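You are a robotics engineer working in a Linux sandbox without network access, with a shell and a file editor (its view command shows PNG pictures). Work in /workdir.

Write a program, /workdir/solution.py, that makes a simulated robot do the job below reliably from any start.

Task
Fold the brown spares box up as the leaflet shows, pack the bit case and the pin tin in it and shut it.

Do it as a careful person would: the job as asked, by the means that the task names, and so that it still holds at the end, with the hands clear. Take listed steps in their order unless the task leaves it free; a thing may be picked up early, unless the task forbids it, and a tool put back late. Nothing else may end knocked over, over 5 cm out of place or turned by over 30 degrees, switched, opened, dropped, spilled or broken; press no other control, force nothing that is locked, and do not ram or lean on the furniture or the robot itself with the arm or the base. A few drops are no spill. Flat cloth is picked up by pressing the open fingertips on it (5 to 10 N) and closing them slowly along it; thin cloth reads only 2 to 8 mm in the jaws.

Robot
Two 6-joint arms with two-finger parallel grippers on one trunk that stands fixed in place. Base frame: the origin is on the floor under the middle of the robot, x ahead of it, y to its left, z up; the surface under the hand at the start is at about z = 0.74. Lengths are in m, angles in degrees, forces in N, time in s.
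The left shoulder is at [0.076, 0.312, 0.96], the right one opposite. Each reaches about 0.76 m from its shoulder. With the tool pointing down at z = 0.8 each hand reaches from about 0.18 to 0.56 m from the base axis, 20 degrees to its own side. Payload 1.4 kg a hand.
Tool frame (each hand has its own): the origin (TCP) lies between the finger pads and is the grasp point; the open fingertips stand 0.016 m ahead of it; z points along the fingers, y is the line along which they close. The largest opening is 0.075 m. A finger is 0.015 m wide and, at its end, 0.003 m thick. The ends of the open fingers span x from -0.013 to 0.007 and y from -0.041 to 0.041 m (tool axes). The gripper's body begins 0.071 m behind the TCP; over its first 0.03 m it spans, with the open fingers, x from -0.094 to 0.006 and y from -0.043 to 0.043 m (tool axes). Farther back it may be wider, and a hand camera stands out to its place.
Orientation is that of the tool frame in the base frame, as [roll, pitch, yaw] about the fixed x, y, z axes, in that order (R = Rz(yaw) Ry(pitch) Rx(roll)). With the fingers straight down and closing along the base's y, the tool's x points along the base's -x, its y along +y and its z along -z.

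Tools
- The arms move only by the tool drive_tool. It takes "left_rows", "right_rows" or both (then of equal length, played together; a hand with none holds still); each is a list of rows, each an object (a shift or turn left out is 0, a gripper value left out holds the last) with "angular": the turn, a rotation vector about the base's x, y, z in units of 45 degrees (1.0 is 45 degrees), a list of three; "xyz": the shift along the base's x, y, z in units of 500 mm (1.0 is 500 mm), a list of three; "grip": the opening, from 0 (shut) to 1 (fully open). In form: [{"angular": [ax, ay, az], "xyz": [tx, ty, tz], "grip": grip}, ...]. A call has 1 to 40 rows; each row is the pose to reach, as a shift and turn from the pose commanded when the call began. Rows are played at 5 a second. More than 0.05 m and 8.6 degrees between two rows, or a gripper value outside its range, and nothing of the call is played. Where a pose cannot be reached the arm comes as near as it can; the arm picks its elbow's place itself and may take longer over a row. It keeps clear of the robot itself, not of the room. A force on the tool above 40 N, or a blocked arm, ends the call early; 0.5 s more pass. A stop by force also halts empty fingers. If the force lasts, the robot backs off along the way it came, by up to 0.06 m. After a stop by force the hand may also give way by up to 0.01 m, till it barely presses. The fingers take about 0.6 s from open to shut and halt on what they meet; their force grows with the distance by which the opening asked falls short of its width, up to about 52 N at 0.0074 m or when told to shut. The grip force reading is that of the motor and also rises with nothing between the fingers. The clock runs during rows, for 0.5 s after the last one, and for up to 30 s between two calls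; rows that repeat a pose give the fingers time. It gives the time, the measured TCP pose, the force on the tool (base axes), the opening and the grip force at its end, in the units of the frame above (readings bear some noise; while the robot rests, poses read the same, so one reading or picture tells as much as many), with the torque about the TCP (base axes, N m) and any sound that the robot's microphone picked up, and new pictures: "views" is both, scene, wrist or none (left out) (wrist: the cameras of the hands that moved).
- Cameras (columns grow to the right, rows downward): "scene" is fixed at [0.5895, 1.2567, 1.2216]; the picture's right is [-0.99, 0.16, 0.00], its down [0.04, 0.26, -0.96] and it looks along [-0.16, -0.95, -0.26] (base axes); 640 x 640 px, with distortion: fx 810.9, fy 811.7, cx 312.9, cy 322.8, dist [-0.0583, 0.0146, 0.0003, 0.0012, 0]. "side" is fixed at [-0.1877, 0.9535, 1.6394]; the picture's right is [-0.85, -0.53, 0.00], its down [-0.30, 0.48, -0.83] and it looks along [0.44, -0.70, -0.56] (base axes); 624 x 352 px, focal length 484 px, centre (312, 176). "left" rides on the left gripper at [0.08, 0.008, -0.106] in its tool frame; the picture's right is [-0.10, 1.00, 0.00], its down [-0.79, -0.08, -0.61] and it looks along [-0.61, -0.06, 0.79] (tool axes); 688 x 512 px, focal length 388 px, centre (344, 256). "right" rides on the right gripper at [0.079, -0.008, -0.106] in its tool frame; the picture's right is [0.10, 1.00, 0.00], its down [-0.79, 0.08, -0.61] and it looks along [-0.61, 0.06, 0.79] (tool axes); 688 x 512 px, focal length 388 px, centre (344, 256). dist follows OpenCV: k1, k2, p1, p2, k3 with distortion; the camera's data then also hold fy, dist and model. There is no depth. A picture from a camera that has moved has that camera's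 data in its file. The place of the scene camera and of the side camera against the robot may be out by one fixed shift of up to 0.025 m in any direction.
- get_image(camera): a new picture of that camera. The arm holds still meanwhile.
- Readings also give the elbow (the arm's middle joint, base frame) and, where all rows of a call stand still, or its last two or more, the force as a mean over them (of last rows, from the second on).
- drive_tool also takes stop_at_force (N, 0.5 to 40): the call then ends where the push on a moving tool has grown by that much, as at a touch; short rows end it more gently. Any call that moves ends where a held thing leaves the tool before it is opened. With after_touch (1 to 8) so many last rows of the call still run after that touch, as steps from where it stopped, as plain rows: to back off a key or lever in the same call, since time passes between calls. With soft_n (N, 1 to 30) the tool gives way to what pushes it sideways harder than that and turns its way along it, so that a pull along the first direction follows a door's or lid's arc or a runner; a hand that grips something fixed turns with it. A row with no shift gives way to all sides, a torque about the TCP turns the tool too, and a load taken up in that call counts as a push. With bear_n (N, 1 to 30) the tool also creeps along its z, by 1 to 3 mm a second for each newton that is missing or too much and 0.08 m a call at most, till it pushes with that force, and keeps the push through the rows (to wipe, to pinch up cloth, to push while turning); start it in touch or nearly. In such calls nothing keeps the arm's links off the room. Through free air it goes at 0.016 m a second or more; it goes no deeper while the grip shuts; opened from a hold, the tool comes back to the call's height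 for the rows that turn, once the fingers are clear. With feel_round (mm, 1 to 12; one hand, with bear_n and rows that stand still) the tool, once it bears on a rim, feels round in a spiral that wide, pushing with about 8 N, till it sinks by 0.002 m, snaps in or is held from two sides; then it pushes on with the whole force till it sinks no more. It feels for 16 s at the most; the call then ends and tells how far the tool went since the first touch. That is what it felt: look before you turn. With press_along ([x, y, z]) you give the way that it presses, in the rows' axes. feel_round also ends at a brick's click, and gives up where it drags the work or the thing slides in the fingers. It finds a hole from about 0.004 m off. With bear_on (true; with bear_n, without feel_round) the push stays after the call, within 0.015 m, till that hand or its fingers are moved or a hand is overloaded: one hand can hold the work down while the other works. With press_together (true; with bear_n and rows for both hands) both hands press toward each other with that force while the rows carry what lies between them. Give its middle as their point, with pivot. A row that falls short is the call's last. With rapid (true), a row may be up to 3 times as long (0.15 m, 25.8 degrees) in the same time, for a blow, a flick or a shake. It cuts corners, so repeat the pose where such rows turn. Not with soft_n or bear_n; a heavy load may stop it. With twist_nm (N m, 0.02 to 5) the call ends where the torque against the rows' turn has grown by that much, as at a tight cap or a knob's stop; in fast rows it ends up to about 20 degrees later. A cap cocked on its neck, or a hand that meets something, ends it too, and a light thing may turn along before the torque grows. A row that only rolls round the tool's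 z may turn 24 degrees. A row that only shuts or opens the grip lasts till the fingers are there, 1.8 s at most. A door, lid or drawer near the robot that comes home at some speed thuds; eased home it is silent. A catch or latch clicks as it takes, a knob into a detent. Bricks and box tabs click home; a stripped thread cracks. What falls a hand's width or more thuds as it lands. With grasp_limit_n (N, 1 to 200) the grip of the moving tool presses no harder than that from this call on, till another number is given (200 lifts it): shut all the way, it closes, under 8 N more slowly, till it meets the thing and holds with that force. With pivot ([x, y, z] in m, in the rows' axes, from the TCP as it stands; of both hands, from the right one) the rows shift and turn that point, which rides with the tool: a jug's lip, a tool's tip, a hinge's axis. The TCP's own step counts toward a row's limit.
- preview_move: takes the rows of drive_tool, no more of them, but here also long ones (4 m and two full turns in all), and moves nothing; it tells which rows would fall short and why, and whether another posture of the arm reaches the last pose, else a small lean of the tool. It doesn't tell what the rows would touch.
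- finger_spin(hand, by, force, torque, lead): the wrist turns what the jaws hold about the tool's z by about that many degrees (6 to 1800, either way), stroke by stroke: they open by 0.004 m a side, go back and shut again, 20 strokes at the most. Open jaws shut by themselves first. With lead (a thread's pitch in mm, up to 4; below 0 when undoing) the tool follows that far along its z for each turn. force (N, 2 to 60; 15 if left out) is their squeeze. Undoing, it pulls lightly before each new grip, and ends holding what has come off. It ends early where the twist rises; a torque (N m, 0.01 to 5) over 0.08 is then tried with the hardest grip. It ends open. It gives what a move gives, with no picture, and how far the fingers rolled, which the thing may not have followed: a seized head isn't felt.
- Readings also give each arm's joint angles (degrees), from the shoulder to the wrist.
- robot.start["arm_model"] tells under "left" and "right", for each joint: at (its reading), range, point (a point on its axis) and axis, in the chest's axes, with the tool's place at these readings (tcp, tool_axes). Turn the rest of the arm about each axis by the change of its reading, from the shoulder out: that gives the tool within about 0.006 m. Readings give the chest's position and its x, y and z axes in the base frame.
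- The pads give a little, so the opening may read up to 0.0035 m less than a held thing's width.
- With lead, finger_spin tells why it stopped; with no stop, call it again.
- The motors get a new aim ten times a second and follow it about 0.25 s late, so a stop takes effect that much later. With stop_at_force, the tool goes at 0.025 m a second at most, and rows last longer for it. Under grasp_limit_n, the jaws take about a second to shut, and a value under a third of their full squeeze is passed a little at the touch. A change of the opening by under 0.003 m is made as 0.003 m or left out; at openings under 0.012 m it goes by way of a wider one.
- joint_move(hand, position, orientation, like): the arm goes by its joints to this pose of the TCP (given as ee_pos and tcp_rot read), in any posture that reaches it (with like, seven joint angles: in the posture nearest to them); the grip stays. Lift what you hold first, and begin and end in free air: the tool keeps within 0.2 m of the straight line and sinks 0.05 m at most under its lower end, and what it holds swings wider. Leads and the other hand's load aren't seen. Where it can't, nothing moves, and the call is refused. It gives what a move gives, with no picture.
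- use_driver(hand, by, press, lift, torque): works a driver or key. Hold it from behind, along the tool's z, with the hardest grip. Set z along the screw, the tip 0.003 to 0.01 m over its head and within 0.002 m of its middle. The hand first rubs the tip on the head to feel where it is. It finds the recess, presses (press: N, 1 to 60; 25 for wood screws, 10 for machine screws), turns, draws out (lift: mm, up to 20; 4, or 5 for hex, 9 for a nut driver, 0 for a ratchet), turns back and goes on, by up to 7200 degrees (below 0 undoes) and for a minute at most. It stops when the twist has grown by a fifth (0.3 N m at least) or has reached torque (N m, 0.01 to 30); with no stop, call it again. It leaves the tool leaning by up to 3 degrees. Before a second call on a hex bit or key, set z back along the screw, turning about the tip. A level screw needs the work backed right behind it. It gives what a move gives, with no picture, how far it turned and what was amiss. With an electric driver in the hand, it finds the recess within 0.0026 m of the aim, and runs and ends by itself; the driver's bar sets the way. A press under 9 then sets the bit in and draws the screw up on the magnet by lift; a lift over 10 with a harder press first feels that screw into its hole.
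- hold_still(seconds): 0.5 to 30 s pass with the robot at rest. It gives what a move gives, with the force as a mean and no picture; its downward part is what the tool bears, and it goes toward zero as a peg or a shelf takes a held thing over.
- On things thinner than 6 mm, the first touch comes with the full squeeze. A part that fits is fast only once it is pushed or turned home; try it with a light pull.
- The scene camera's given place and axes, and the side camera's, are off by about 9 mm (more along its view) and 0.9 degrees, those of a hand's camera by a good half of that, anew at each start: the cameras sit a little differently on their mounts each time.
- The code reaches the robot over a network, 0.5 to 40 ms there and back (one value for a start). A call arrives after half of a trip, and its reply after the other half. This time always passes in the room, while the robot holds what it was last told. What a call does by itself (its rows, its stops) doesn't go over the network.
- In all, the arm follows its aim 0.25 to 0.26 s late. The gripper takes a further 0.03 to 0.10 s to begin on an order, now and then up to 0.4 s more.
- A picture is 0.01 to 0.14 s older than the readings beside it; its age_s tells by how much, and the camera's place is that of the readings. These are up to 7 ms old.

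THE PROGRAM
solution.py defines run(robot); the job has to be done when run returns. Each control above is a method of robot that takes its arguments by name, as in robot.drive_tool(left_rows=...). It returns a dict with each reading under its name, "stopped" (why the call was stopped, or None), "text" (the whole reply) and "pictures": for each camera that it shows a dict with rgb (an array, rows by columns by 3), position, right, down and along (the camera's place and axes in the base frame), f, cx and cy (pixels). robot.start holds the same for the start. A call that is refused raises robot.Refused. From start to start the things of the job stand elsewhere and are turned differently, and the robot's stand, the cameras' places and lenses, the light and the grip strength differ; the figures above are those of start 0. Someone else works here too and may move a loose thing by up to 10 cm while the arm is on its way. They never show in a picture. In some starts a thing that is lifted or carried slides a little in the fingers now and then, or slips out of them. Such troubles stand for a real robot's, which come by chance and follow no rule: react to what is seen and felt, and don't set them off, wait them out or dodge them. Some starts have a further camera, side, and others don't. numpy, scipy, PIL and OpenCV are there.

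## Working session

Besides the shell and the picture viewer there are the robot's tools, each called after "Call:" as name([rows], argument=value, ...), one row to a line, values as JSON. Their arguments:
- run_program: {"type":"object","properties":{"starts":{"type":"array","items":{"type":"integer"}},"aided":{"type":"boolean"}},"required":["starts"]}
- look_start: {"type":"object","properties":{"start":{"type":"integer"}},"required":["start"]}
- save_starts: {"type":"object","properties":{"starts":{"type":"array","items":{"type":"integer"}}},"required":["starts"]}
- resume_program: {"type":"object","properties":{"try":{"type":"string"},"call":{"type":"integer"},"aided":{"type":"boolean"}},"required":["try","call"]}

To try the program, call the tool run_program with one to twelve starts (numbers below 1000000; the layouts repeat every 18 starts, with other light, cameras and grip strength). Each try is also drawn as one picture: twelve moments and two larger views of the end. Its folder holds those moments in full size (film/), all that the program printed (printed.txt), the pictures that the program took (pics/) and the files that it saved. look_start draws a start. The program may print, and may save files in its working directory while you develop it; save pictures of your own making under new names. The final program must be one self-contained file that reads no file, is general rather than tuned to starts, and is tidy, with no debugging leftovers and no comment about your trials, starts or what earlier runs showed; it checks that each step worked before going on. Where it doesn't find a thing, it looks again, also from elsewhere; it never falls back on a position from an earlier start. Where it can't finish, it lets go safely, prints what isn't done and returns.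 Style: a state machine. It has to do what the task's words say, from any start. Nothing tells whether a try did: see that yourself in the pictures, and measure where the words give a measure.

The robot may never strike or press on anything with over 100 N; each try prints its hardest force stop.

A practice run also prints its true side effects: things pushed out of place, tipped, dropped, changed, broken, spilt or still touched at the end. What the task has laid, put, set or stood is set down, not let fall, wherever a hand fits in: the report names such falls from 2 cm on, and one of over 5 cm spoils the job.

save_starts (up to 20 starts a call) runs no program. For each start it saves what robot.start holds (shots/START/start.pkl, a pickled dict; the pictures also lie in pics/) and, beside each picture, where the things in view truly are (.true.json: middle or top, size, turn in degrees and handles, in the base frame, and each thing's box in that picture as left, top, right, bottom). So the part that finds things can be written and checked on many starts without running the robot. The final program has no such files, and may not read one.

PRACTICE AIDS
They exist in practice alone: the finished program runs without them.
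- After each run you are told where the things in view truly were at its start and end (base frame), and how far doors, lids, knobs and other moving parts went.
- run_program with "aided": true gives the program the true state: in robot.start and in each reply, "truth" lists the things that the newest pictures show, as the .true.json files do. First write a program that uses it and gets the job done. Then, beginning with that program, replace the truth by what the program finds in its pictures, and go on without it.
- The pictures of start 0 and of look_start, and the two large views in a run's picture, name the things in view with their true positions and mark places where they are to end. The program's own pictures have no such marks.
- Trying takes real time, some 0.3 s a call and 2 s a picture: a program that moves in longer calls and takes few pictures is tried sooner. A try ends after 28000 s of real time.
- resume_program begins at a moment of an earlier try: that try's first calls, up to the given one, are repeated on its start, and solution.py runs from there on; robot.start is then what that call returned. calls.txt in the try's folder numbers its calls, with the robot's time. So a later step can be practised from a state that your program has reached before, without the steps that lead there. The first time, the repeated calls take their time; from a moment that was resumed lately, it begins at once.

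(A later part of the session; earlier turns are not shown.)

```bash
cd /workdir; cat src/1_math.py src/2_arm.py src/3_box.py
```

```text
"""Fold the spares box, pack the bit case and the pin tin in it and shut it.

The hand cameras are calibrated on the flat blank and then follow a hinged model
of the box. The job is a state machine: every state has a test on what was last
seen and felt, and the first state whose test fails is the one to run.
"""
import re
from collections import Counter
from contextlib import suppress
from dataclasses import dataclass, field, replace
from functools import partial
from itertools import islice, product
from typing import Callable

import cv2
import numpy as np
from scipy.ndimage import map_coordinates
from scipy.optimize import least_squares
from scipy.spatial import cKDTree
from scipy.spatial.transform import Rotation

MM = 1e-3
TABLE = 0.74
SIDES = {"left": 1, "right": -1}
OTHER = {"left": "right", "right": "left"}
X, Y, Z = np.eye(3)
DOWN = np.diag([-1.0, 1.0, -1.0])


class Trouble(Exception):
    """A step did not go as planned."""


# ---------------------------------------------------------------- geometry

def unit(v):
    v = np.asarray(v, float)
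    return v / np.linalg.norm(v)


def sin(degrees):
    return np.sin(np.radians(degrees))


def cos(degrees):
    return np.cos(np.radians(degrees))


def bearing(v):
    return np.degrees(np.arctan2(v[1], v[0]))


def wrap(degrees):
    return (degrees + 180) % 360 - 180


def expm(v):
    """Rotation matrix of a rotation vector."""
    return cv2.Rodrigues(np.array(v, float))[0]


def logm(r):
    return Rotation.from_matrix(r).as_rotvec()


def turn(axis, degrees):
    return expm(unit(axis) * np.radians(degrees))


def squared(m):
    u, _, v = np.linalg.svd(m)
    return u @ v


def pose(r=None, p=(0, 0, 0)):
    t = np.eye(4)
    if r is not None:
        t[:3, :3] = r
    t[:3, 3] = p
    return t


def inv(t):
    return pose(t[:3, :3].T, -t[:3, :3].T @ t[:3, 3])


def apply(t, points):
    return np.asarray(points, float) @ t[:3, :3].T + t[:3, 3]


def twist(x):
    return pose(expm(x[3:6]), x[:3])


def about(point, axis, degrees):
    """The motion that turns space about a line."""
    r = turn(axis, degrees)
    return pose(r, point - r @ point)


def blend(a, b, s):
    r = expm(s * logm(b[:3, :3] @ a[:3, :3].T)) @ a[:3, :3]
    return pose(r, a[:3, 3] + s * (b[:3, 3] - a[:3, 3]))


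def gap(a, b):
    """Distance (m) and angle (degrees) between two poses."""
    return (np.linalg.norm(a[:3, 3] - b[:3, 3]),
            np.degrees(np.linalg.norm(logm(a[:3, :3] @ b[:3, :3].T))))


def on_table(x, y, yaw=0.0):
    return pose(turn(Z, yaw), (x, y, TABLE))


def yaw_of(t):
    return bearing(t[:2, 0])


def hand(heading, lean=0.0, toward=None):
    """Tool orientation: fingers down, the camera looking along `heading`, then
    leant so that the tips point `lean` degrees to the bearing `toward`."""
    axis = np.cross(turn(Z, heading if toward is None else toward) @ X, Z)
    return turn(axis, lean) @ turn(Z, heading) @ DOWN


# ---------------------------------------------------------------- arms

JOINTS = [0, 1, 3, 4, 5, 6]
JOINT_STIFFNESS = np.array([80.0, 80.0, 80.0, 10.0, 10.0, 10.0])  # N m / rad
JOINT_PLAY = 0.004                     # rad by which friction makes a joint trail
WIDE = 75.0                            # the largest opening, mm
FULL_GRIP = 200                        # lifts the limit on the grip's force
TIP = np.array([-0.002, 0.0, 0.016])   # between the fingertips, tool frame
PLATFORM = (0.19, 0.855)               # the robot's deck lies behind this x and below this z


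@dataclass(frozen=True)
class Way:
    """A waypoint: the true tool pose, the opening (mm), and the force (base axes)
    that the tool is to exert at `point` (tool frame)."""
    pose: np.ndarray
    opening: float = 0.0
    push: np.ndarray = field(default_factory=lambda: np.zeros(3))
    point: np.ndarray = field(default_factory=TIP.copy)

    def moved(self, motion):
        return replace(self, pose=motion @ self.pose)

    def up(self, mm):
        return self.moved(pose(p=Z * mm * MM))

    def back(self, mm):
        return replace(self, pose=self.pose @ pose(p=-Z * mm * MM))

    def opened(self, mm):
        return replace(self, opening=mm)

    def pressing(self, newtons):
        return replace(self, push=-Z * newtons)

    def toward(self, other, s):
        return Way(blend(self.pose, other.pose, s), self.opening + s * (other.opening - self.opening),
                   self.push + s * (other.push - self.push), self.point + s * (other.point - self.point))

    def hull(self):
        """Points on the gripper's body, wrist, camera and fingers, base frame."""
        points = list(product(np.linspace(-94, 6, 7), np.linspace(-43, 43, 6), (-71, -101)))
        points += [(32 * cos(a), 32 * sin(a), z) for a in range(0, 360, 45) for z in (-120, -150, -180, -210)]
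        points += product((65, 95), (-15, 15), (-121, -91))
        for back in np.linspace(0, 87, 8):
            thick = 3 + min(0.38 * back, 25)
            points += [(x, e * (self.opening / 2 + y), 16 - back) for e in (1, -1) for y in (0, thick)
                       for x in np.linspace(-8 - min(0.7 * back, 45), 5, 3)]
        return apply(self.pose, np.array(points) * MM)


def touch(frame, spot, rot, opening=0.0, push=(0, 0, 0), at=(0, 0, 0)):
    """The waypoint that brings the point `at` (mm from between the fingertips, tool axes)
    to `spot` (mm). Spot, orientation and push are given in `frame`."""
    point = TIP + np.array(at) * MM
    return Way(frame @ pose(rot, np.array(spot) * MM - rot @ point), opening, frame[:3, :3] @ push, point)


def camera_pose(picture):
    axes = np.array([picture["right"], picture["down"], picture["along"]]).T
    return pose(squared(axes), picture["position"])


class Arm:
    """One arm: its kinematics, its calibration and what it was last told.
    `read` poses are those of the motors, `true` poses are calibrated."""

    def __init__(self, start, side):
        self.side, self.sign = side, SIDES[side]
        model, chest = start["arm_model"][side], np.array(start["chest position"])
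        self.q0 = np.radians(np.array(model["at"])[JOINTS])
        self.limits = np.radians(np.array(model["range"])[JOINTS])
        self.points = np.array(model["point"])[JOINTS] + chest
        self.axes = np.array([unit(a) for a in np.array(model["axis"])[JOINTS]])
        self.tool0 = pose(squared(np.array(model["tool_axes"]).T), model["tcp"] + chest)
        self.offsets, self.mount_error = np.zeros(6), np.zeros(6)
        self.take(start)
        self.mount = inv(self.read) @ camera_pose(start["pictures"][side])
        self.settle()

    def take(self, reply):
        key = self.side + "_"
        rot = Rotation.from_euler("xyz", reply[key + "tcp_rot"], degrees=True)
        self.read = pose(rot.as_matrix(), reply[key + "ee_pos"])
        self.joints = list(reply[key + "joint angles"])
        self.q = np.radians(np.array(self.joints)[JOINTS])
        self.opening = reply[key + "grip_width"] / MM

    def settle(self):
        """Take the measured pose as the commanded one."""
        self.command, self.way, self.adrift = self.read, Way(self.tool, self.opening), False
        self.aim, self.lead = self.ik(self.way.pose, self.q)[0], np.zeros(6)

    def chain(self, q):
        """Tool pose, joint axes and joint points for joint angles q."""
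        r, p, axes, points = np.eye(3), np.zeros(3), [], []
        for axis, point, angle in zip(self.axes, self.points, q - self.q0):
            axes.append(r @ axis)
            points.append(r @ point + p)
            step = expm(axis * angle)
            p = p + r @ (point - step @ point)
            r = r @ step
        return pose(r, p) @ self.tool0, np.array(axes), np.array(points)

    def fk(self, q):
        return self.chain(q)[0]

    def ik(self, target, q=None):
        """Joint angles for a pose and their margin to the limits (degrees; < 0: out of reach)."""
        if q is None:
            q = [-self.sign * np.radians(self.facing(target[:3, 3])), 0.6, 1.0, 1.0, 1.57, 0.0]
        q, weight = np.array(q, float), np.array([1, 1, 1, 0.2, 0.2, 0.2])
        for _ in range(25):
            t, axes, points = self.chain(q)
            error = np.r_[target[:3, 3] - t[:3, 3], logm(target[:3, :3] @ t[:3, :3].T)]
            if np.abs(error).max() < 2e-5:
                q[5] = np.radians(wrap(np.degrees(q[5])))
                read = q - self.offsets
                return q, np.degrees(min((read - self.limits[:, 0]).min(), (self.limits[:, 1] - read).min()))
            jac = np.vstack([np.cross(axes, t[:3, 3] - points).T, axes.T]) * weight[:, None]
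            step = np.linalg.solve(jac.T @ jac + 1e-6 * np.eye(6), jac.T @ (error * weight))
            q += step * min(1, 0.5 / np.abs(step).max())
        return q, -90.0

    def facing(self, point):
        """The bearing of a point from the arm's foot."""
        return bearing(point[:2] - self.points[0, :2])

    def read_joints(self, read):
        return self.ik(read, self.q)[0]

    @property
    def tool(self):
        return self.fk(self.read_joints(self.read) + self.offsets)

    def eye(self, q):
        """The true camera pose at the joint readings q."""
        return self.fk(q + self.offsets) @ self.mount @ twist(self.mount_error)

    def commands(self, ways):
        """The poses to command along these waypoints: the soft joints are led by
        their play and wound up by the torque that the push takes."""
        poses, aim, lead = [], self.aim, self.lead
        for way in ways:
            q, margin = self.ik(way.pose, aim)
            if margin < -5:
                raise Trouble(f"the {self.side} hand cannot reach")
            lead, aim = np.clip(lead + 2 * (q - aim), -JOINT_PLAY, JOINT_PLAY), q
            t, axes, points = self.chain(q)
            torque = (np.cross(apply(t, way.point) - points, way.push) * axes).sum(1)
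            poses.append((self.fk(q + lead - self.offsets + torque / JOINT_STIFFNESS), way, aim, lead))
        return poses

    def row(self, command, opening):
        return {"xyz": list((command[:3, 3] - self.command[:3, 3]) / 0.5),
                "angular": list(np.degrees(logm(command[:3, :3] @ self.command[:3, :3].T)) / 45),
                "grip": float(np.clip(opening / WIDE, 0, 1))}


class Rig:
    """Both arms, moved along waypoints."""

    def __init__(self, robot):
        self.robot, self.clicks = robot, 0
        self.arms = {side: Arm(robot.start, side) for side in SIDES}

    def __getitem__(self, side):
        return self.arms[side]

    def rows(self, paths, speed, spin):
        """Waypoints at 5 a second; hands pass their n-th waypoints together."""
        now, rows = {side: self[side].way for side in paths}, {side: [] for side in paths}
        for i in range(max(map(len, paths.values()))):
            then, seconds = {side: path[min(i, len(path) - 1)] for side, path in paths.items()}, 0.2
            for a, b in zip(now.values(), then.values()):
                distance, angle = gap(a.pose, b.pose)
                seconds = max(seconds, distance / speed, angle / spin, abs(a.opening - b.opening) / 125,
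                              np.linalg.norm(a.push - b.push) / 12.5)
            count = int(np.ceil(seconds * 5 - 1e-6))
            for side in paths:
                rows[side] += [now[side].toward(then[side], (j + 1) / count) for j in range(count)]
            now = then
        return rows

    def play(self, paths, speed=0.1, spin=35, hold=0.2, carrying=False, **options):
        """Move along the paths (side -> waypoints) and rest for `hold` seconds."""
        todo = self.rows(paths, speed, spin)
        todo = {side: self[side].commands(ways + ways[-1:] * round(hold * 5)) for side, ways in todo.items()}
        while count := min(40, *map(len, todo.values())):
            rows = {side + "_rows": [self[side].row(step[0], step[1].opening) for step in steps[:count]]
                    for side, steps in todo.items()}
            reply = self.call(self.robot.drive_tool, **rows, **options)
            lost = not carrying and re.search(r"row (\d+).*held thing left", reply["stopped"] or "")
            if reply["stopped"] and not lost:
                raise Trouble(reply["stopped"])
            self.note_shortfall(reply["text"])
            # Card also leaves the jaws by design, so the move goes on and its caller reads the opening.
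            count = min(count, int(lost.group(1))) if lost else count
            for side, steps in todo.items():
                arm = self[side]
                arm.command, arm.way, arm.aim, arm.lead = steps[count - 1]
                if lost:
                    arm.command = arm.read
                del steps[:count]

    def note_shortfall(self, text):
        """Rows may fall a little short; the hand's command is then to be taken anew."""
        for side, report in re.findall(r"(left|right) hand out of reach(.*)", text):
            misses = np.array(re.findall(r"short by ([\d.]+) m and ([\d.]+)", report), float)
            if not len(misses) or (misses > (0.008, 5)).any():
                raise Trouble(f"the {side} hand fell short")
            self[side].adrift = True

    def call(self, control, **arguments):
        try:
            reply = control(**arguments)
        except self.robot.Refused as refusal:
            raise Trouble(f"refused: {refusal}")
        for arm in self.arms.values():
            arm.take(reply)
        self.clicks += "click" in reply["text"]
        return reply

    def relax(self, *sides):
        """Command the hands to where they are, so that they don't push and their commands are known."""
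        for side in sides:
            arm = self[side]
            read, angles = arm.read, Rotation.from_matrix(arm.read[:3, :3]).as_euler("xyz", degrees=True)
            self.call(self.robot.joint_move, hand=side, position=list(read[:3, 3]), orientation=list(angles),
                      like=arm.joints)
            arm.settle()
            arm.command = read

    def view(self, side):
        arm, picture = self[side], self.robot.get_image(camera=side)["pictures"][side]
        return View(picture, arm, arm.read_joints(camera_pose(picture) @ inv(arm.mount)))


# ---------------------------------------------------------------- the box
# Box frame: u toward the lid, v to the left, z up from the table; mm on the flat blank.

CARD = 3.0
FOLD, WALL, SIDE_FOLD, LID_FOLD, WING_FOLD, FLAP_FOLD = 61.5, 43.0, 91.5, 104.5, 87.0, 218.0
EAR_FOLD, INNER_FOLD = 58.2, -111.3


def mirrored(half):
    return half + [(u, -v) for u, v in half[::-1]]


def blank():
    """Panel name -> (parent, point on the crease, axis of the crease, outline); parents come first."""
    panels = {
        "base": (None, None, None, mirrored([(-FOLD, SIDE_FOLD), (FOLD, SIDE_FOLD)])),
        "front": ("base", (-FOLD, 0), Y, mirrored([(-104.6, 93.2), (-FOLD, 93.2)])),
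        "top": ("front", (-104.6, 0), Y, mirrored([(INNER_FOLD, 89.0), (-104.6, 89.4)])),
        "inner": ("top", (INNER_FOLD, 0), Y, mirrored([(-152.4, 86.3), (INNER_FOLD, 89.0)])),
        "back": ("base", (FOLD, 0), -Y, mirrored([(FOLD, 91.8), (LID_FOLD, 91.8)])),
        "lid": ("back", (LID_FOLD, 0), -Y, mirrored([(LID_FOLD, 87.3), (FLAP_FOLD, 87.6)])),
        "flap": ("lid", (FLAP_FOLD, 0), -Y, mirrored([(FLAP_FOLD, 82.5), (253.1, 70.6)])),
    }
    for side, e in SIDES.items():
        for name, parent, (u0, v0), axis, outline in (
                (" tab", "inner", (-152.4, 0), Y, [(-152.4, 33), (-155.4, 35), (-155.4, 66), (-152.4, 68)]),
                (" side", "base", (0, SIDE_FOLD), e * X,
                 [(-EAR_FOLD, SIDE_FOLD), (-EAR_FOLD, 135), (EAR_FOLD, 135), (EAR_FOLD, SIDE_FOLD)]),
                (" front ear", side + " side", (-EAR_FOLD, 0), Y,
                 [(-EAR_FOLD, 95.1), (-114, 95.1), (-114, 123), (-93.8, 133.1), (-EAR_FOLD, 133.1)]),
                (" back ear", side + " side", (EAR_FOLD, 0), -Y,
                 [(EAR_FOLD, 133), (89, 133), (108.9, 122.9), (108.9, 95), (EAR_FOLD, 95)]),
                (" wing", "lid", (0, WING_FOLD), e * X, [(110.6, 87), (112.6, 94.4), (118, 102.2), (129.4, 111.6),
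                                                         (149.2, 122.3), (197.8, 122.3), (211.3, 87)])):
            panels[side + name] = (parent, (u0, e * v0), axis, [(u, e * v) for u, v in outline])
    return panels


def both_faces(points):
    return np.array([(u, v, z) for z in (0, CARD) for u, v in points]) * MM


def rim(outline, spacing=4.0):
    """Points along a panel's edges, on both its faces, and the edges' directions."""
    points, directions = [], []
    for a, b in zip(np.array(outline), np.roll(outline, -1, 0)):
        length = np.linalg.norm(b - a)
        for s in np.linspace(3, length - 3, int(length / spacing)) if length > 7 else ():
            points.append(a + (b - a) * s / length)
            directions.append(np.r_[(b - a) / length, 0])
    return both_faces(points), np.array(directions * 2)


PANELS = blank()
CORNERS = {name: both_faces(panel[3]) for name, panel in PANELS.items()}
RIMS = {name: rim(panel[3]) for name, panel in PANELS.items()}


def lineage(name):
    """The creases between the base and a panel."""
    return [] if name == "base" else lineage(PANELS[name][0]) + [name]


def crease(name, angle):
    _, point, axis, _ = PANELS[name]
    return about(np.r_[point, CARD / 2] * MM, axis, angle)


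@dataclass(frozen=True)
class Box:
    """Where the box stands and how far each crease is bent (degrees)."""
    pose: np.ndarray
    angles: dict = field(default_factory=lambda: dict.fromkeys(PANELS, 0.0))

    def __getitem__(self, name):
        return self.angles[name]

    def at(self, where):
        return replace(self, pose=where)

    def bent(self, angles):
        return replace(self, angles={**self.angles, **angles})

    def local(self, name, angles=None):
        """The motion that takes a panel from the flat blank to its place, in the box frame."""
        angles, motion = {**self.angles, **(angles or {})}, np.eye(4)
        for link in lineage(name):
            motion = motion @ crease(link, angles[link])
        return motion

    def on(self, name, point, angles=None):
        """Where a point of the blank (mm) lies in the box frame, and its panel's inward normal."""
        motion = self.local(name, angles)
        return apply(motion, np.array(point) * MM) / MM, motion[:3, 2]

    def frames(self):
        frames = {"base": self.pose}
        for name, (parent, *_) in PANELS.items():
            if parent:
                frames[name] = frames[parent] @ crease(name, self[name]) if self[name] else frames[parent]
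        return frames

    def solids(self):
        return [apply(frame, CORNERS[name]) for name, frame in self.frames().items()]

    def edges(self):
        """Points on all edges, the edges' directions and the names of their panels."""
        frames = self.frames()
        return (np.vstack([apply(frames[name], RIMS[name][0]) for name in PANELS]),
                np.vstack([RIMS[name][1] @ frames[name][:3, :3].T for name in PANELS]),
                np.concatenate([[name] * len(RIMS[name][0]) for name in PANELS]))


def spring(angle, length=186.0):
    """The torque (N m) that bends a fresh crease of this length (mm) so far."""
    return 0.0046 * length / 186 * (min(angle, 15) + 0.35 * max(0, angle - 15))
```

```bash
cd /workdir; cat src/4_see.py src/5_base.py
```

```text
# ---------------------------------------------------------------- seeing

COARSE = 4                          # pixels to a cell of the coarse search
CELL = 0.004                        # the table map's cell (m), ...
MAP_FROM, MAP_SHAPE = np.array([0.05, -0.6]), (210, 300)   # ... its first cell and its size
ITEMS = {"bit case": (74.0, 46.0, 18.0), "pin tin": (62.0, 42.0, 18.0)}


class View:
    """A hand camera's picture, sorted by colour, with the joint readings it was taken at."""

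    def __init__(self, picture, arm, q):
        self.arm, self.q, self.eye = arm, q, arm.eye(q)
        self.f, self.centre = picture["f"], np.array([picture["cx"], picture["cy"]])
        red, green, blue = cv2.split(cv2.GaussianBlur(picture["rgb"].astype(np.float32), (0, 0), 0.9) + 4)
        warm, cool, lit = np.log(red / green), np.log(blue / green), np.maximum(red, np.maximum(green, blue))
        self.warmth = red - green
        self.table = (warm < -0.04) & (cool > -0.55) & (cool < 0.08) & (lit > 35)
        self.card = (warm > 0.14) & (cool > -2.2 * warm) & (cool < -0.6 * warm) & (lit > 55)
        self.colour = {"bit case": (cool > 0.16) & (warm < -0.08) & (lit > 40),
                       "pin tin": (cool < -0.95) & (cool < -3.2 * warm) & (warm > 0.03) & (lit > 60)}
        self.votes = cv2.resize(self.card.astype(np.float32) - self.table, None, fx=1 / COARSE, fy=1 / COARSE,
                                interpolation=cv2.INTER_AREA)

    def project(self, points):
        seen = apply(inv(self.eye), points)
        return seen[..., :2] / np.maximum(seen[..., 2:], 0.02) * self.f + self.centre

    def silhouette(self, solids, scale):
        mask = np.zeros([round(n * scale) for n in self.table.shape], np.uint8)
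        pixels = np.round(((self.project(np.vstack(solids)) + 0.5) * scale - 0.5) * 16).astype(np.int32)
        for corners in np.split(pixels, np.cumsum([len(solid) for solid in solids])[:-1]):
            cv2.fillConvexPoly(mask, cv2.convexHull(corners), 1, shift=4)
        return mask

    def sample(self, image, pixels, scale=1):
        at = (pixels + 0.5) * scale - 0.5
        return map_coordinates(image.astype(np.float32), [at[..., 1], at[..., 0]], order=1)

    def mapped(self, mask, height=0.0):
        """A mask of the picture as a map of the level plane so high above the table."""
        cells = MAP_FROM + np.moveaxis(np.indices(MAP_SHAPE), 0, -1) * CELL
        return self.sample(mask, self.project(np.dstack([cells, np.full(MAP_SHAPE, TABLE + height)]))) > 0.5

    def unproject(self, pixels, height):
        rays = np.c_[(pixels - self.centre) / self.f, np.ones(len(pixels))] @ self.eye[:3, :3].T
        return self.eye[:3, 3] + rays * (TABLE + height - self.eye[2, 3]) / np.minimum(rays[:, 2:], -0.05)


def match(box, views, creases=(), step=16.0):
    """Shift the box and bend the given creases until its silhouette covers the most card
    and the least table. Gives the box and its score."""
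    expected = box

    def score(trial):
        solids = trial.solids()
        covered = sum(view.votes[view.silhouette(solids, 1 / COARSE) > 0].sum() for view in views)
        return covered - sum(min(abs(trial[name] - expected[name]), 30) for name in creases)

    best = score(box)
    while step > 1.5:
        middle = np.vstack(box.solids()).mean(0)
        trials = []
        for s in (step, -step):
            trials += [box.at(pose(p=axis * s * MM) @ box.pose) for axis in (X, Y)]
            trials += [box.at(about(middle, Z, s / 2) @ box.pose)]
            trials += [box.bent({name: np.clip(box[name] + k * s, 0, 105)}) for name in creases for k in (1, 4)]
        scores = [score(trial) for trial in trials]
        if max(scores) > best:
            box, best = trials[np.argmax(scores)], max(scores)
        else:
            step /= 2
    return box, best


def outline_errors(view, box, reach):
    """Seek the border between card and table within `reach` pixels of the box's outline.
    Gives the edge points, their panels, their normals in the picture and the borders' distances."""
    points, directions, names = box.edges()
    pixels = view.project(points)
    along = view.project(points + directions * MM) - pixels
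    normals = along[:, ::-1] * (1, -1) / (np.linalg.norm(along, axis=1, keepdims=True) + 1e-9)
    mask = view.silhouette(box.solids(), 2)
    outward = view.sample(mask, pixels - 1.2 * normals, 2) - view.sample(mask, pixels + 1.2 * normals, 2)
    keep = (np.abs(outward) > 0.7) & (pixels > 4).all(1) & (pixels < np.array(view.table.shape[::-1]) - 5).all(1)
    points, names, pixels, normals = points[keep], names[keep], pixels[keep], (normals * np.sign(outward)[:, None])[keep]

    steps = np.arange(-reach - 1.5, reach + 1.6, 0.5)
    profile = view.sample(view.warmth, pixels[:, None] + steps[:, None] * normals[:, None])
    drop, steps = profile[:, :-4] - profile[:, 4:], steps[2:-2]
    i = np.clip((drop * np.exp(-0.5 * (steps / reach) ** 2)).argmax(1), 1, len(steps) - 2)
    before, peak, after = (drop[np.arange(len(i)), i + k] for k in (-1, 0, 1))
    errors = steps[i] + 0.25 * np.clip((before - after) / np.minimum(before - 2 * peak + after, -1e-6), -2, 2)
    found = pixels + errors[:, None] * normals
    good = ((peak > 9) & (view.sample(view.table, found + 3 * normals) > 0.5)
            & (view.sample(view.card, found - 3 * normals) + view.sample(view.card, found - 6 * normals) > 0.5))
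    return points[good], names[good], normals[good], errors[good]


def refine(box, views, creases=(), free=(0, 1, 5), reaches=(10, 6, 4, 3)):
    """Fit the box's pose (the `free` ones of three shifts and three turns) and the given creases
    to the borders seen. Gives the box, the number of borders and the share of them that it meets."""
    expected, errors = box, np.zeros(0)
    stiffness = np.r_[np.array([1 / 0.02] * 3 + [1 / 0.1] * 3)[list(free)], [1 / 0.02] * len(creases)] ** 2
    for reach in reaches:
        frames, origin, rates, errors = box.frames(), box.pose[:3, 3], [], []
        for view in views:
            points, names, normals, error = outline_errors(view, box, reach)
            seen = apply(inv(view.eye), points)
            slope = np.c_[normals, -(normals * seen[:, :2]).sum(1) / seen[:, 2]] * view.f / seen[:, 2:]
            slope = slope @ view.eye[:3, :3].T
            columns = [np.c_[slope, np.cross(points - origin, slope)][:, free]]
            for name in creases:
                _, point, axis, _ = PANELS[name]
                lever = points - apply(frames[name], np.r_[point, CARD / 2] * MM)
                moves = np.isin(names, [panel for panel in PANELS if name in lineage(panel)])
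                columns.append((moves * (np.cross(lever, slope) @ frames[name][:3, :3] @ axis))[:, None])
            rates.append(np.hstack(columns))
            errors.append(error)
        rates, errors = np.vstack(rates), np.concatenate(errors)
        if len(errors) < 30:
            return box, len(errors), 0.0
        pull = np.r_[np.zeros(len(free)), [np.radians(expected[name] - box[name]) for name in creases]]
        change = np.zeros(len(pull))
        for _ in range(6):
            weights = 1 / (1 + ((errors - rates @ change) / (reach / 3)) ** 2)
            change = np.linalg.solve(rates.T * weights @ rates + np.diag(stiffness),
                                     rates.T @ (weights * errors) + stiffness * pull)
        errors = errors - rates @ change
        motion = np.zeros(6)
        motion[list(free)] = change[:len(free)]
        box = box.at(pose(expm(motion[3:]) @ box.pose[:3, :3], origin + motion[:3]))
        box = box.bent({name: box[name] + np.degrees(d) for name, d in zip(creases, change[len(free):])})
    return box, len(errors), np.mean(np.abs(errors) < 2.5)


def search(box, views):
    """The box's pose with nothing known of where it stands, or None if there is no card in sight."""
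    seen = [(view.mapped(view.card), view.mapped(view.table)) for view in views]
    cells = sum(card.astype(int) - table for card, table in seen) > 0
    cells[round((0.68 - MAP_FROM[0]) / CELL):] = False
    cells = cv2.morphologyEx(cells.astype(np.uint8), cv2.MORPH_OPEN, np.ones((9, 9), np.uint8))
    count, _, stats, middles = cv2.connectedComponentsWithStats(cells)
    if count < 2:
        return None
    middle = MAP_FROM + middles[1 + stats[1:, cv2.CC_STAT_AREA].argmax()][::-1] * CELL
    offset = pose(p=-np.vstack(box.at(np.eye(4)).solids()).mean(0) * (1, 1, 0))
    return max((match(box.at(on_table(*middle, yaw) @ offset), views, step=32) for yaw in range(0, 360, 45)),
               key=lambda found: found[1])[0]


def find_item(name, view):
    """The pose of an item lying on the table (x along its length) and how far its
    outline is from the item's size (mm), or None."""
    length, width, height = ITEMS[name]
    mask = cv2.morphologyEx(view.colour[name].astype(np.uint8), cv2.MORPH_OPEN, np.ones((2, 2), np.uint8))
    count, labels = cv2.connectedComponents(cv2.dilate(mask, np.ones((9, 9), np.uint8)))
    found = []
    for label in range(1, count):
        pixels = np.argwhere((labels == label) & (mask > 0))[:, ::-1].astype(np.float32)
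        if len(pixels) < 150:
            continue
        pixels = cv2.convexHull(pixels)[:, 0]
        top, waist = ((view.unproject(pixels, h * MM)[:, :2] / MM).astype(np.float32) for h in (height, height / 2))
        area, footprint = cv2.intersectConvexConvex(top, waist)
        if area > 0.3 * length * width:
            middle, size, yaw = cv2.minAreaRect(footprint)
            misfit = abs(max(size) - length) + abs(min(size) - width)
            found.append((on_table(*np.array(middle) * MM, yaw + 90 * (size[0] < size[1])), misfit))
    return min(found, key=lambda item: item[1], default=None)


def item_solid(name, where):
    length, width, height = ITEMS[name]
    return apply(where, np.array(list(product((-length / 2, length / 2), (-width / 2, width / 2), (0, height)))) * MM)


def footprint(solids):
    """The table map's cells under the solids."""
    cells = np.zeros(MAP_SHAPE, np.uint8)
    for solid in solids:
        corners = np.round((solid[:, 1::-1] - MAP_FROM[::-1]) / CELL).astype(np.int32)
        cv2.fillConvexPoly(cells, cv2.convexHull(corners), 1)
    return cells > 0


def distance_to(cells):
    """Each cell's distance to the given ones (m); negative among them."""
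    outside, inside = (cv2.distanceTransform(mask.astype(np.uint8), cv2.DIST_L2, 5) for mask in (~cells, cells))
    return np.clip(outside - inside, -1e3, 1e3) * CELL


def look_up(table_map, points):
    return map_coordinates(table_map, ((points[:, :2] - MAP_FROM) / CELL).T, order=1, mode="nearest")


# ---------------------------------------------------------------- keeping track

HEAD_ROOM = 1.01   # nothing on the table is higher than this


def parked(side):
    return Way(pose(hand(0, 15), (0.23, SIDES[side] * 0.33, 1.0)), WIDE)


def viewpoint(target, heading, out, height, roll=0.0):
    """The hand's waypoint for a picture of `target` from `out` short of it and `height` above it."""
    rot = hand(heading, bearing((height, out)) - 26) @ turn(Z, roll)
    eye = np.r_[target[:2], TABLE + height] - turn(Z, heading) @ X * out
    return Way(pose(rot, eye - rot @ (0.08, 0, -0.106)), WIDE)


def between(ways, spacing=0.025):
    """The waypoints with others put in between them."""
    dense = ways[:1]
    for a, b in zip(ways, ways[1:]):
        distance, angle = gap(a.pose, b.pose)
        count = int(max(distance / spacing, angle / 15)) + 1
        dense += [a.toward(b, (i + 1) / count) for i in range(count)]
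    return dense


class Bench:
    """The robot at its table: what it knows of the room, the box and the items, and how it finds out."""

    def __init__(self, robot):
        self.rig, self.box, self.items = Rig(robot), None, {}
        self.play = self.rig.play
        x, y = MAP_FROM[:, None, None] + np.indices(MAP_SHAPE) * CELL
        self.room = distance_to((x > 0.65) | (x > 0.29) & (y < -0.19))
        self.calibrated = False

    @property
    def latched(self):
        """Whether the front's tabs have been heard to click."""
        return self.rig.clicks > 0

    def obstacles(self, but=None):
        """Points on the box and on the items, except the one named."""
        points = [self.box.edges()[0]] if self.box else [np.zeros((1, 3))]
        for name, where in self.items.items():
            if name != but:
                grid = product(np.linspace(-0.5, 0.5, 8), np.linspace(-0.5, 0.5, 6), (0.5, 1))
                points.append(apply(where, np.array(list(grid)) * ITEMS[name] * MM))
        return cKDTree(np.vstack(points))

    def leeway(self, points):
        """How far the points keep from the deck and from the ground plan of what stands in the room (m)."""
        x, _, z = points.T
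        return min(np.maximum(x - PLATFORM[0], z - PLATFORM[1]).min() + 0.008, z.min() - TABLE + 0.01,
                   np.maximum(look_up(self.room, points), z - HEAD_ROOM).min())

    def fits(self, side, ways, avoid=None, leeway=0.008):
        """Whether the hand can follow these waypoints clear of the room and of the points to avoid."""
        q = None
        for way in between(ways):
            points = way.hull()
            if self.leeway(points) < leeway or avoid is not None and avoid.query(points)[0].min() < 0.007:
                return False
            q, margin = self.rig[side].ik(way.pose, q)
            if margin < 3:
                return False
        return True

    def risen(self, side, mm=0):
        """The hand's waypoint, free of any push, so much higher."""
        return self.rig[side].way.pressing(0).up(mm)

    def lift(self, *sides, by=70):
        self.play({side: [self.risen(side), self.risen(side, 10), self.risen(side, by)] for side in sides}, 0.12)

    def route(self, side, goal):
        """Waypoints to the goal through free air: straight if that is clear, else over the top."""
        def overhead(way):
            foot, facing = self.rig[side].points[0, :2], self.rig[side].facing(way.pose[:3, 3])
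            spot = foot + unit(way.pose[:2, 3] - foot) * min(np.linalg.norm(way.pose[:2, 3] - foot), 0.44)
            return Way(pose(hand(facing, 25), (*spot, 1.04)), way.opening)

        now, avoid = self.risen(side), self.obstacles()
        start = now.up(max(0, min(TABLE + 0.15, goal.pose[2, 3]) - now.pose[2, 3]) / MM)
        leeway = min(0.012, self.leeway(start.hull()), self.leeway(goal.hull())) - 0.004
        for via in ([], [overhead(goal)], [overhead(start)]):
            if self.fits(side, between([start, *via, goal])[1:-1], avoid, leeway):
                return [start, *via, goal]
        return [start, overhead(start), overhead(goal), goal]

    def travel(self, ways):
        self.rig.relax(*(side for side in ways if self.rig[side].adrift))
        self.play({side: self.route(side, way) for side, way in ways.items()}, 0.2, hold=0.4)

    def approach(self, ways):
        """Travel to waypoints over the box, and see that it has not been moved meanwhile."""
        self.travel(ways)
        view = self.rig.view(next(iter(ways)))
        inside = cv2.erode(view.silhouette(self.box.solids(), 1 / COARSE), np.ones((9, 9), np.uint8)) > 0
        if (view.votes[inside] < -0.5).sum() > 30 + 0.02 * inside.sum():
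            raise Trouble("the box is not where it was")

    def haul(self, ends, newtons):
        """Press fingertips on a thing and take it along, each from its first waypoint to its second.
        The fingers creep ahead of the thing a little, and the soft arms trail."""
        paths = {}
        for side, (a, b) in ends.items():
            push = newtons * (0.55 * unit(b.pose[:3, 3] - a.pose[:3, 3]) - Z)
            paths[side] = [a, a.pressing(newtons)] + [replace(a.toward(b, s), push=push) for s in (0.1, 1.04)]
        self.play({side: [a.up(12)] for side, (a, b) in ends.items()}, 0.15)
        self.play(paths, 0.06)
        for _ in range(3):
            lags = {side: (path[-1].pose - self.rig[side].tool)[:3, 3] * (1, 1, 0) for side, path in paths.items()}
            if max(map(np.linalg.norm, lags.values())) < 0.003:
                break
            self.play({side: [replace(self.rig[side].way, push=self.rig[side].way.push + np.clip(250 * lag, -2, 2))]
                       for side, lag in lags.items()})
        self.play({side: [path[-1].pressing(newtons), path[-1].pressing(0), path[-1].pressing(0).up(15)]
                   for side, path in paths.items()}, 0.06)

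    def park(self, *sides):
        self.travel({side: parked(side) for side in sides})

    def survey(self):
        """Pictures of the whole table."""
        views = []
        for x, y in ((0.27, 0.30), (0.30, 0.13)):
            self.travel({side: Way(pose(hand(0, 8), (x, e * y, 1.04)), WIDE) for side, e in SIDES.items()})
            views += [self.rig.view(side) for side in SIDES]
        return views

    def blank_views(self, side, box):
        """Pictures of the flat blank from postures that between them move every joint,
        each with the blank's pose as it sees it."""
        arm, rng, sights = self.rig[side], np.random.default_rng(0), []
        for roll in (0, -40, -75, -100, -20, 35, 70, 100, 30):
            for _ in range(120):
                target = apply(box.pose, (rng.uniform(-0.02, 0.08), 0, 0))
                rot = (turn(Z, arm.facing(target)) @ turn(Y, -rng.uniform(0, 32)) @ turn(X, rng.uniform(-25, 25))
                       @ turn(Z, arm.sign * roll * rng.uniform(0.8, 1)) @ DOWN)
                eye = target - rot @ (-0.38, 0, 0.92) * rng.uniform(0.21, 0.31)
                way = Way(pose(rot, eye - rot @ (0.08, 0, -0.106)), WIDE)
                x, y, z = way.pose[:3, 3]
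                if z > TABLE + 0.07 and arm.sign * y > -0.12 and x > 0.22 and self.fits(side, [arm.way, way][::-1]):
                    self.play({side: [way]}, 0.2, hold=0.4)
                    view = self.rig.view(side)
                    found, borders, share = refine(match(box, [view])[0], [view], free=range(6),
                                                   reaches=(24, 14, 8, 5, 3, 3))
                    if borders > 100 and share > 0.85:
                        sights.append((view, inv(view.eye) @ found.pose))
                    break
        return sights

    def calibrate(self):
        """Find the blank, and the joint offsets and camera mounts that make all pictures of it agree."""
        box = search(Box(np.eye(4)), self.survey())
        if box is None:
            raise Trouble("no blank in sight")
        sights = []
        for side in ("right", "left"):
            self.park(OTHER[side])
            sights += self.blank_views(side, box)
        if min(sum(view.arm is self.rig[side] for view, _ in sights) for side in SIDES) < 5:
            raise Trouble("too few good pictures of the blank")

        def adopt(x):
            for arm, errors in zip(self.rig.arms.values(), x[3:].reshape(2, 12)):
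                arm.mount_error, arm.offsets = errors[:6], errors[6:]
            return box.pose @ twist((x[0], x[1], 0, 0, 0, x[2]))

        def residuals(x):
            blank_pose, misses = adopt(x), []
            for view, seen in sights:
                miss = seen @ inv(blank_pose) @ view.arm.eye(view.q)
                turned = logm(miss[:3, :3])
                misses += [(miss[:3, 3] + np.cross(turned, (0, 0, 0.15))) / 0.0005, turned / np.radians(0.15)]
            spread = np.r_[0.05, 0.05, 0.1, np.tile([0.004] * 3 + [0.007] * 3 + [0.01] * 3 + [0.035] * 3, 2)]
            return np.r_[np.concatenate(misses), x / spread]

        fit = least_squares(residuals, np.zeros(27), x_scale=0.01, loss="soft_l1", f_scale=2, max_nfev=12)
        agreed = fit.fun[:6 * len(sights)].std() < 2.2
        self.box = box.at(adopt(fit.x * agreed))
        for arm in self.rig.arms.values():
            arm.way = replace(arm.way, pose=arm.fk(arm.read_joints(arm.command) + arm.offsets))
        if not agreed:
            raise Trouble("the pictures of the blank disagree")
        for view, _ in sights:
            view.eye = view.arm.eye(view.q)
        self.map_room([view for view, _ in sights] + self.survey())
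        self.calibrated = True

    def map_room(self, views):
        """Note the items, and take as free only what shows bare table, the blank or an item."""
        for name in ITEMS:
            self.note_item(name, views)
        loose = self.box.solids() + [item_solid(name, where) for name, where in self.items.items()]
        free = np.any([view.mapped(view.table) for view in views], 0) | (distance_to(footprint(loose)) < 0.012)
        free[:round((0.28 - MAP_FROM[0]) / CELL)] = True
        self.room = distance_to(cv2.morphologyEx((~free).astype(np.uint8), cv2.MORPH_OPEN, np.ones((9, 9))) > 0)

    def note_item(self, name, views):
        """Note the item's pose from the picture that shows it best. Gives the misfit there (mm)."""
        found = [item for item in (find_item(name, view) for view in views) if item]
        where, misfit = min(found, key=lambda item: item[1], default=(None, np.inf))
        if misfit < 30:
            self.items[name] = where
        return misfit

    def lookouts(self, side):
        """The waypoints from which this hand can look at the box, the best first."""
        e, target = SIDES[side], apply(self.box.pose, (0.015, 0, 0))
        ways = (viewpoint(target + Y * e * aside, -e * heading, out, height) for heading, out, height, aside in
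                ((78, 0.215, 0.27, 0), (55, 0.2, 0.3, 0.04), (95, 0.2, 0.31, 0.03), (30, 0.15, 0.31, 0.07)))
        return (way for way in ways if self.fits(side, [way]))

    def look(self, expected=None, sides=SIDES):
        """Find the box again, and how far the creases are bent that were to come to the expected angles."""
        expected, views = expected or {}, []
        self.box = self.box.at(on_table(*self.box.pose[:2, 3], yaw_of(self.box.pose)))
        lookouts = {side: self.lookouts(side) for side in sides}
        for attempt in range(3):
            ways = {side: way for side in sides if (way := next(lookouts[side], None))}
            if ways:
                self.travel(ways)
                views += [self.rig.view(side) for side in ways]
            if attempt == 2 and len(sides) == 2:
                views += self.survey()
            guesses = [self.box.bent(expected), self.box] if expected else [self.box]
            if attempt:
                guesses += [found for guess in guesses if (found := search(guess, views))]
            box = max((match(guess, views, expected) for guess in guesses), key=lambda found: found[1])[0]
            box, borders, share = refine(box, views, expected)
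            if borders > 60 * len(sides) and share > 0.7:
                self.box = box
                for name in ITEMS:
                    self.glimpse(name, views)
                return views
        raise Trouble("the box is not to be seen")

    def glimpse(self, name, views):
        """Note the item's pose if one of the pictures shows all of it."""
        known = dict(self.items)
        if self.note_item(name, views) > 8:
            self.items = known
```

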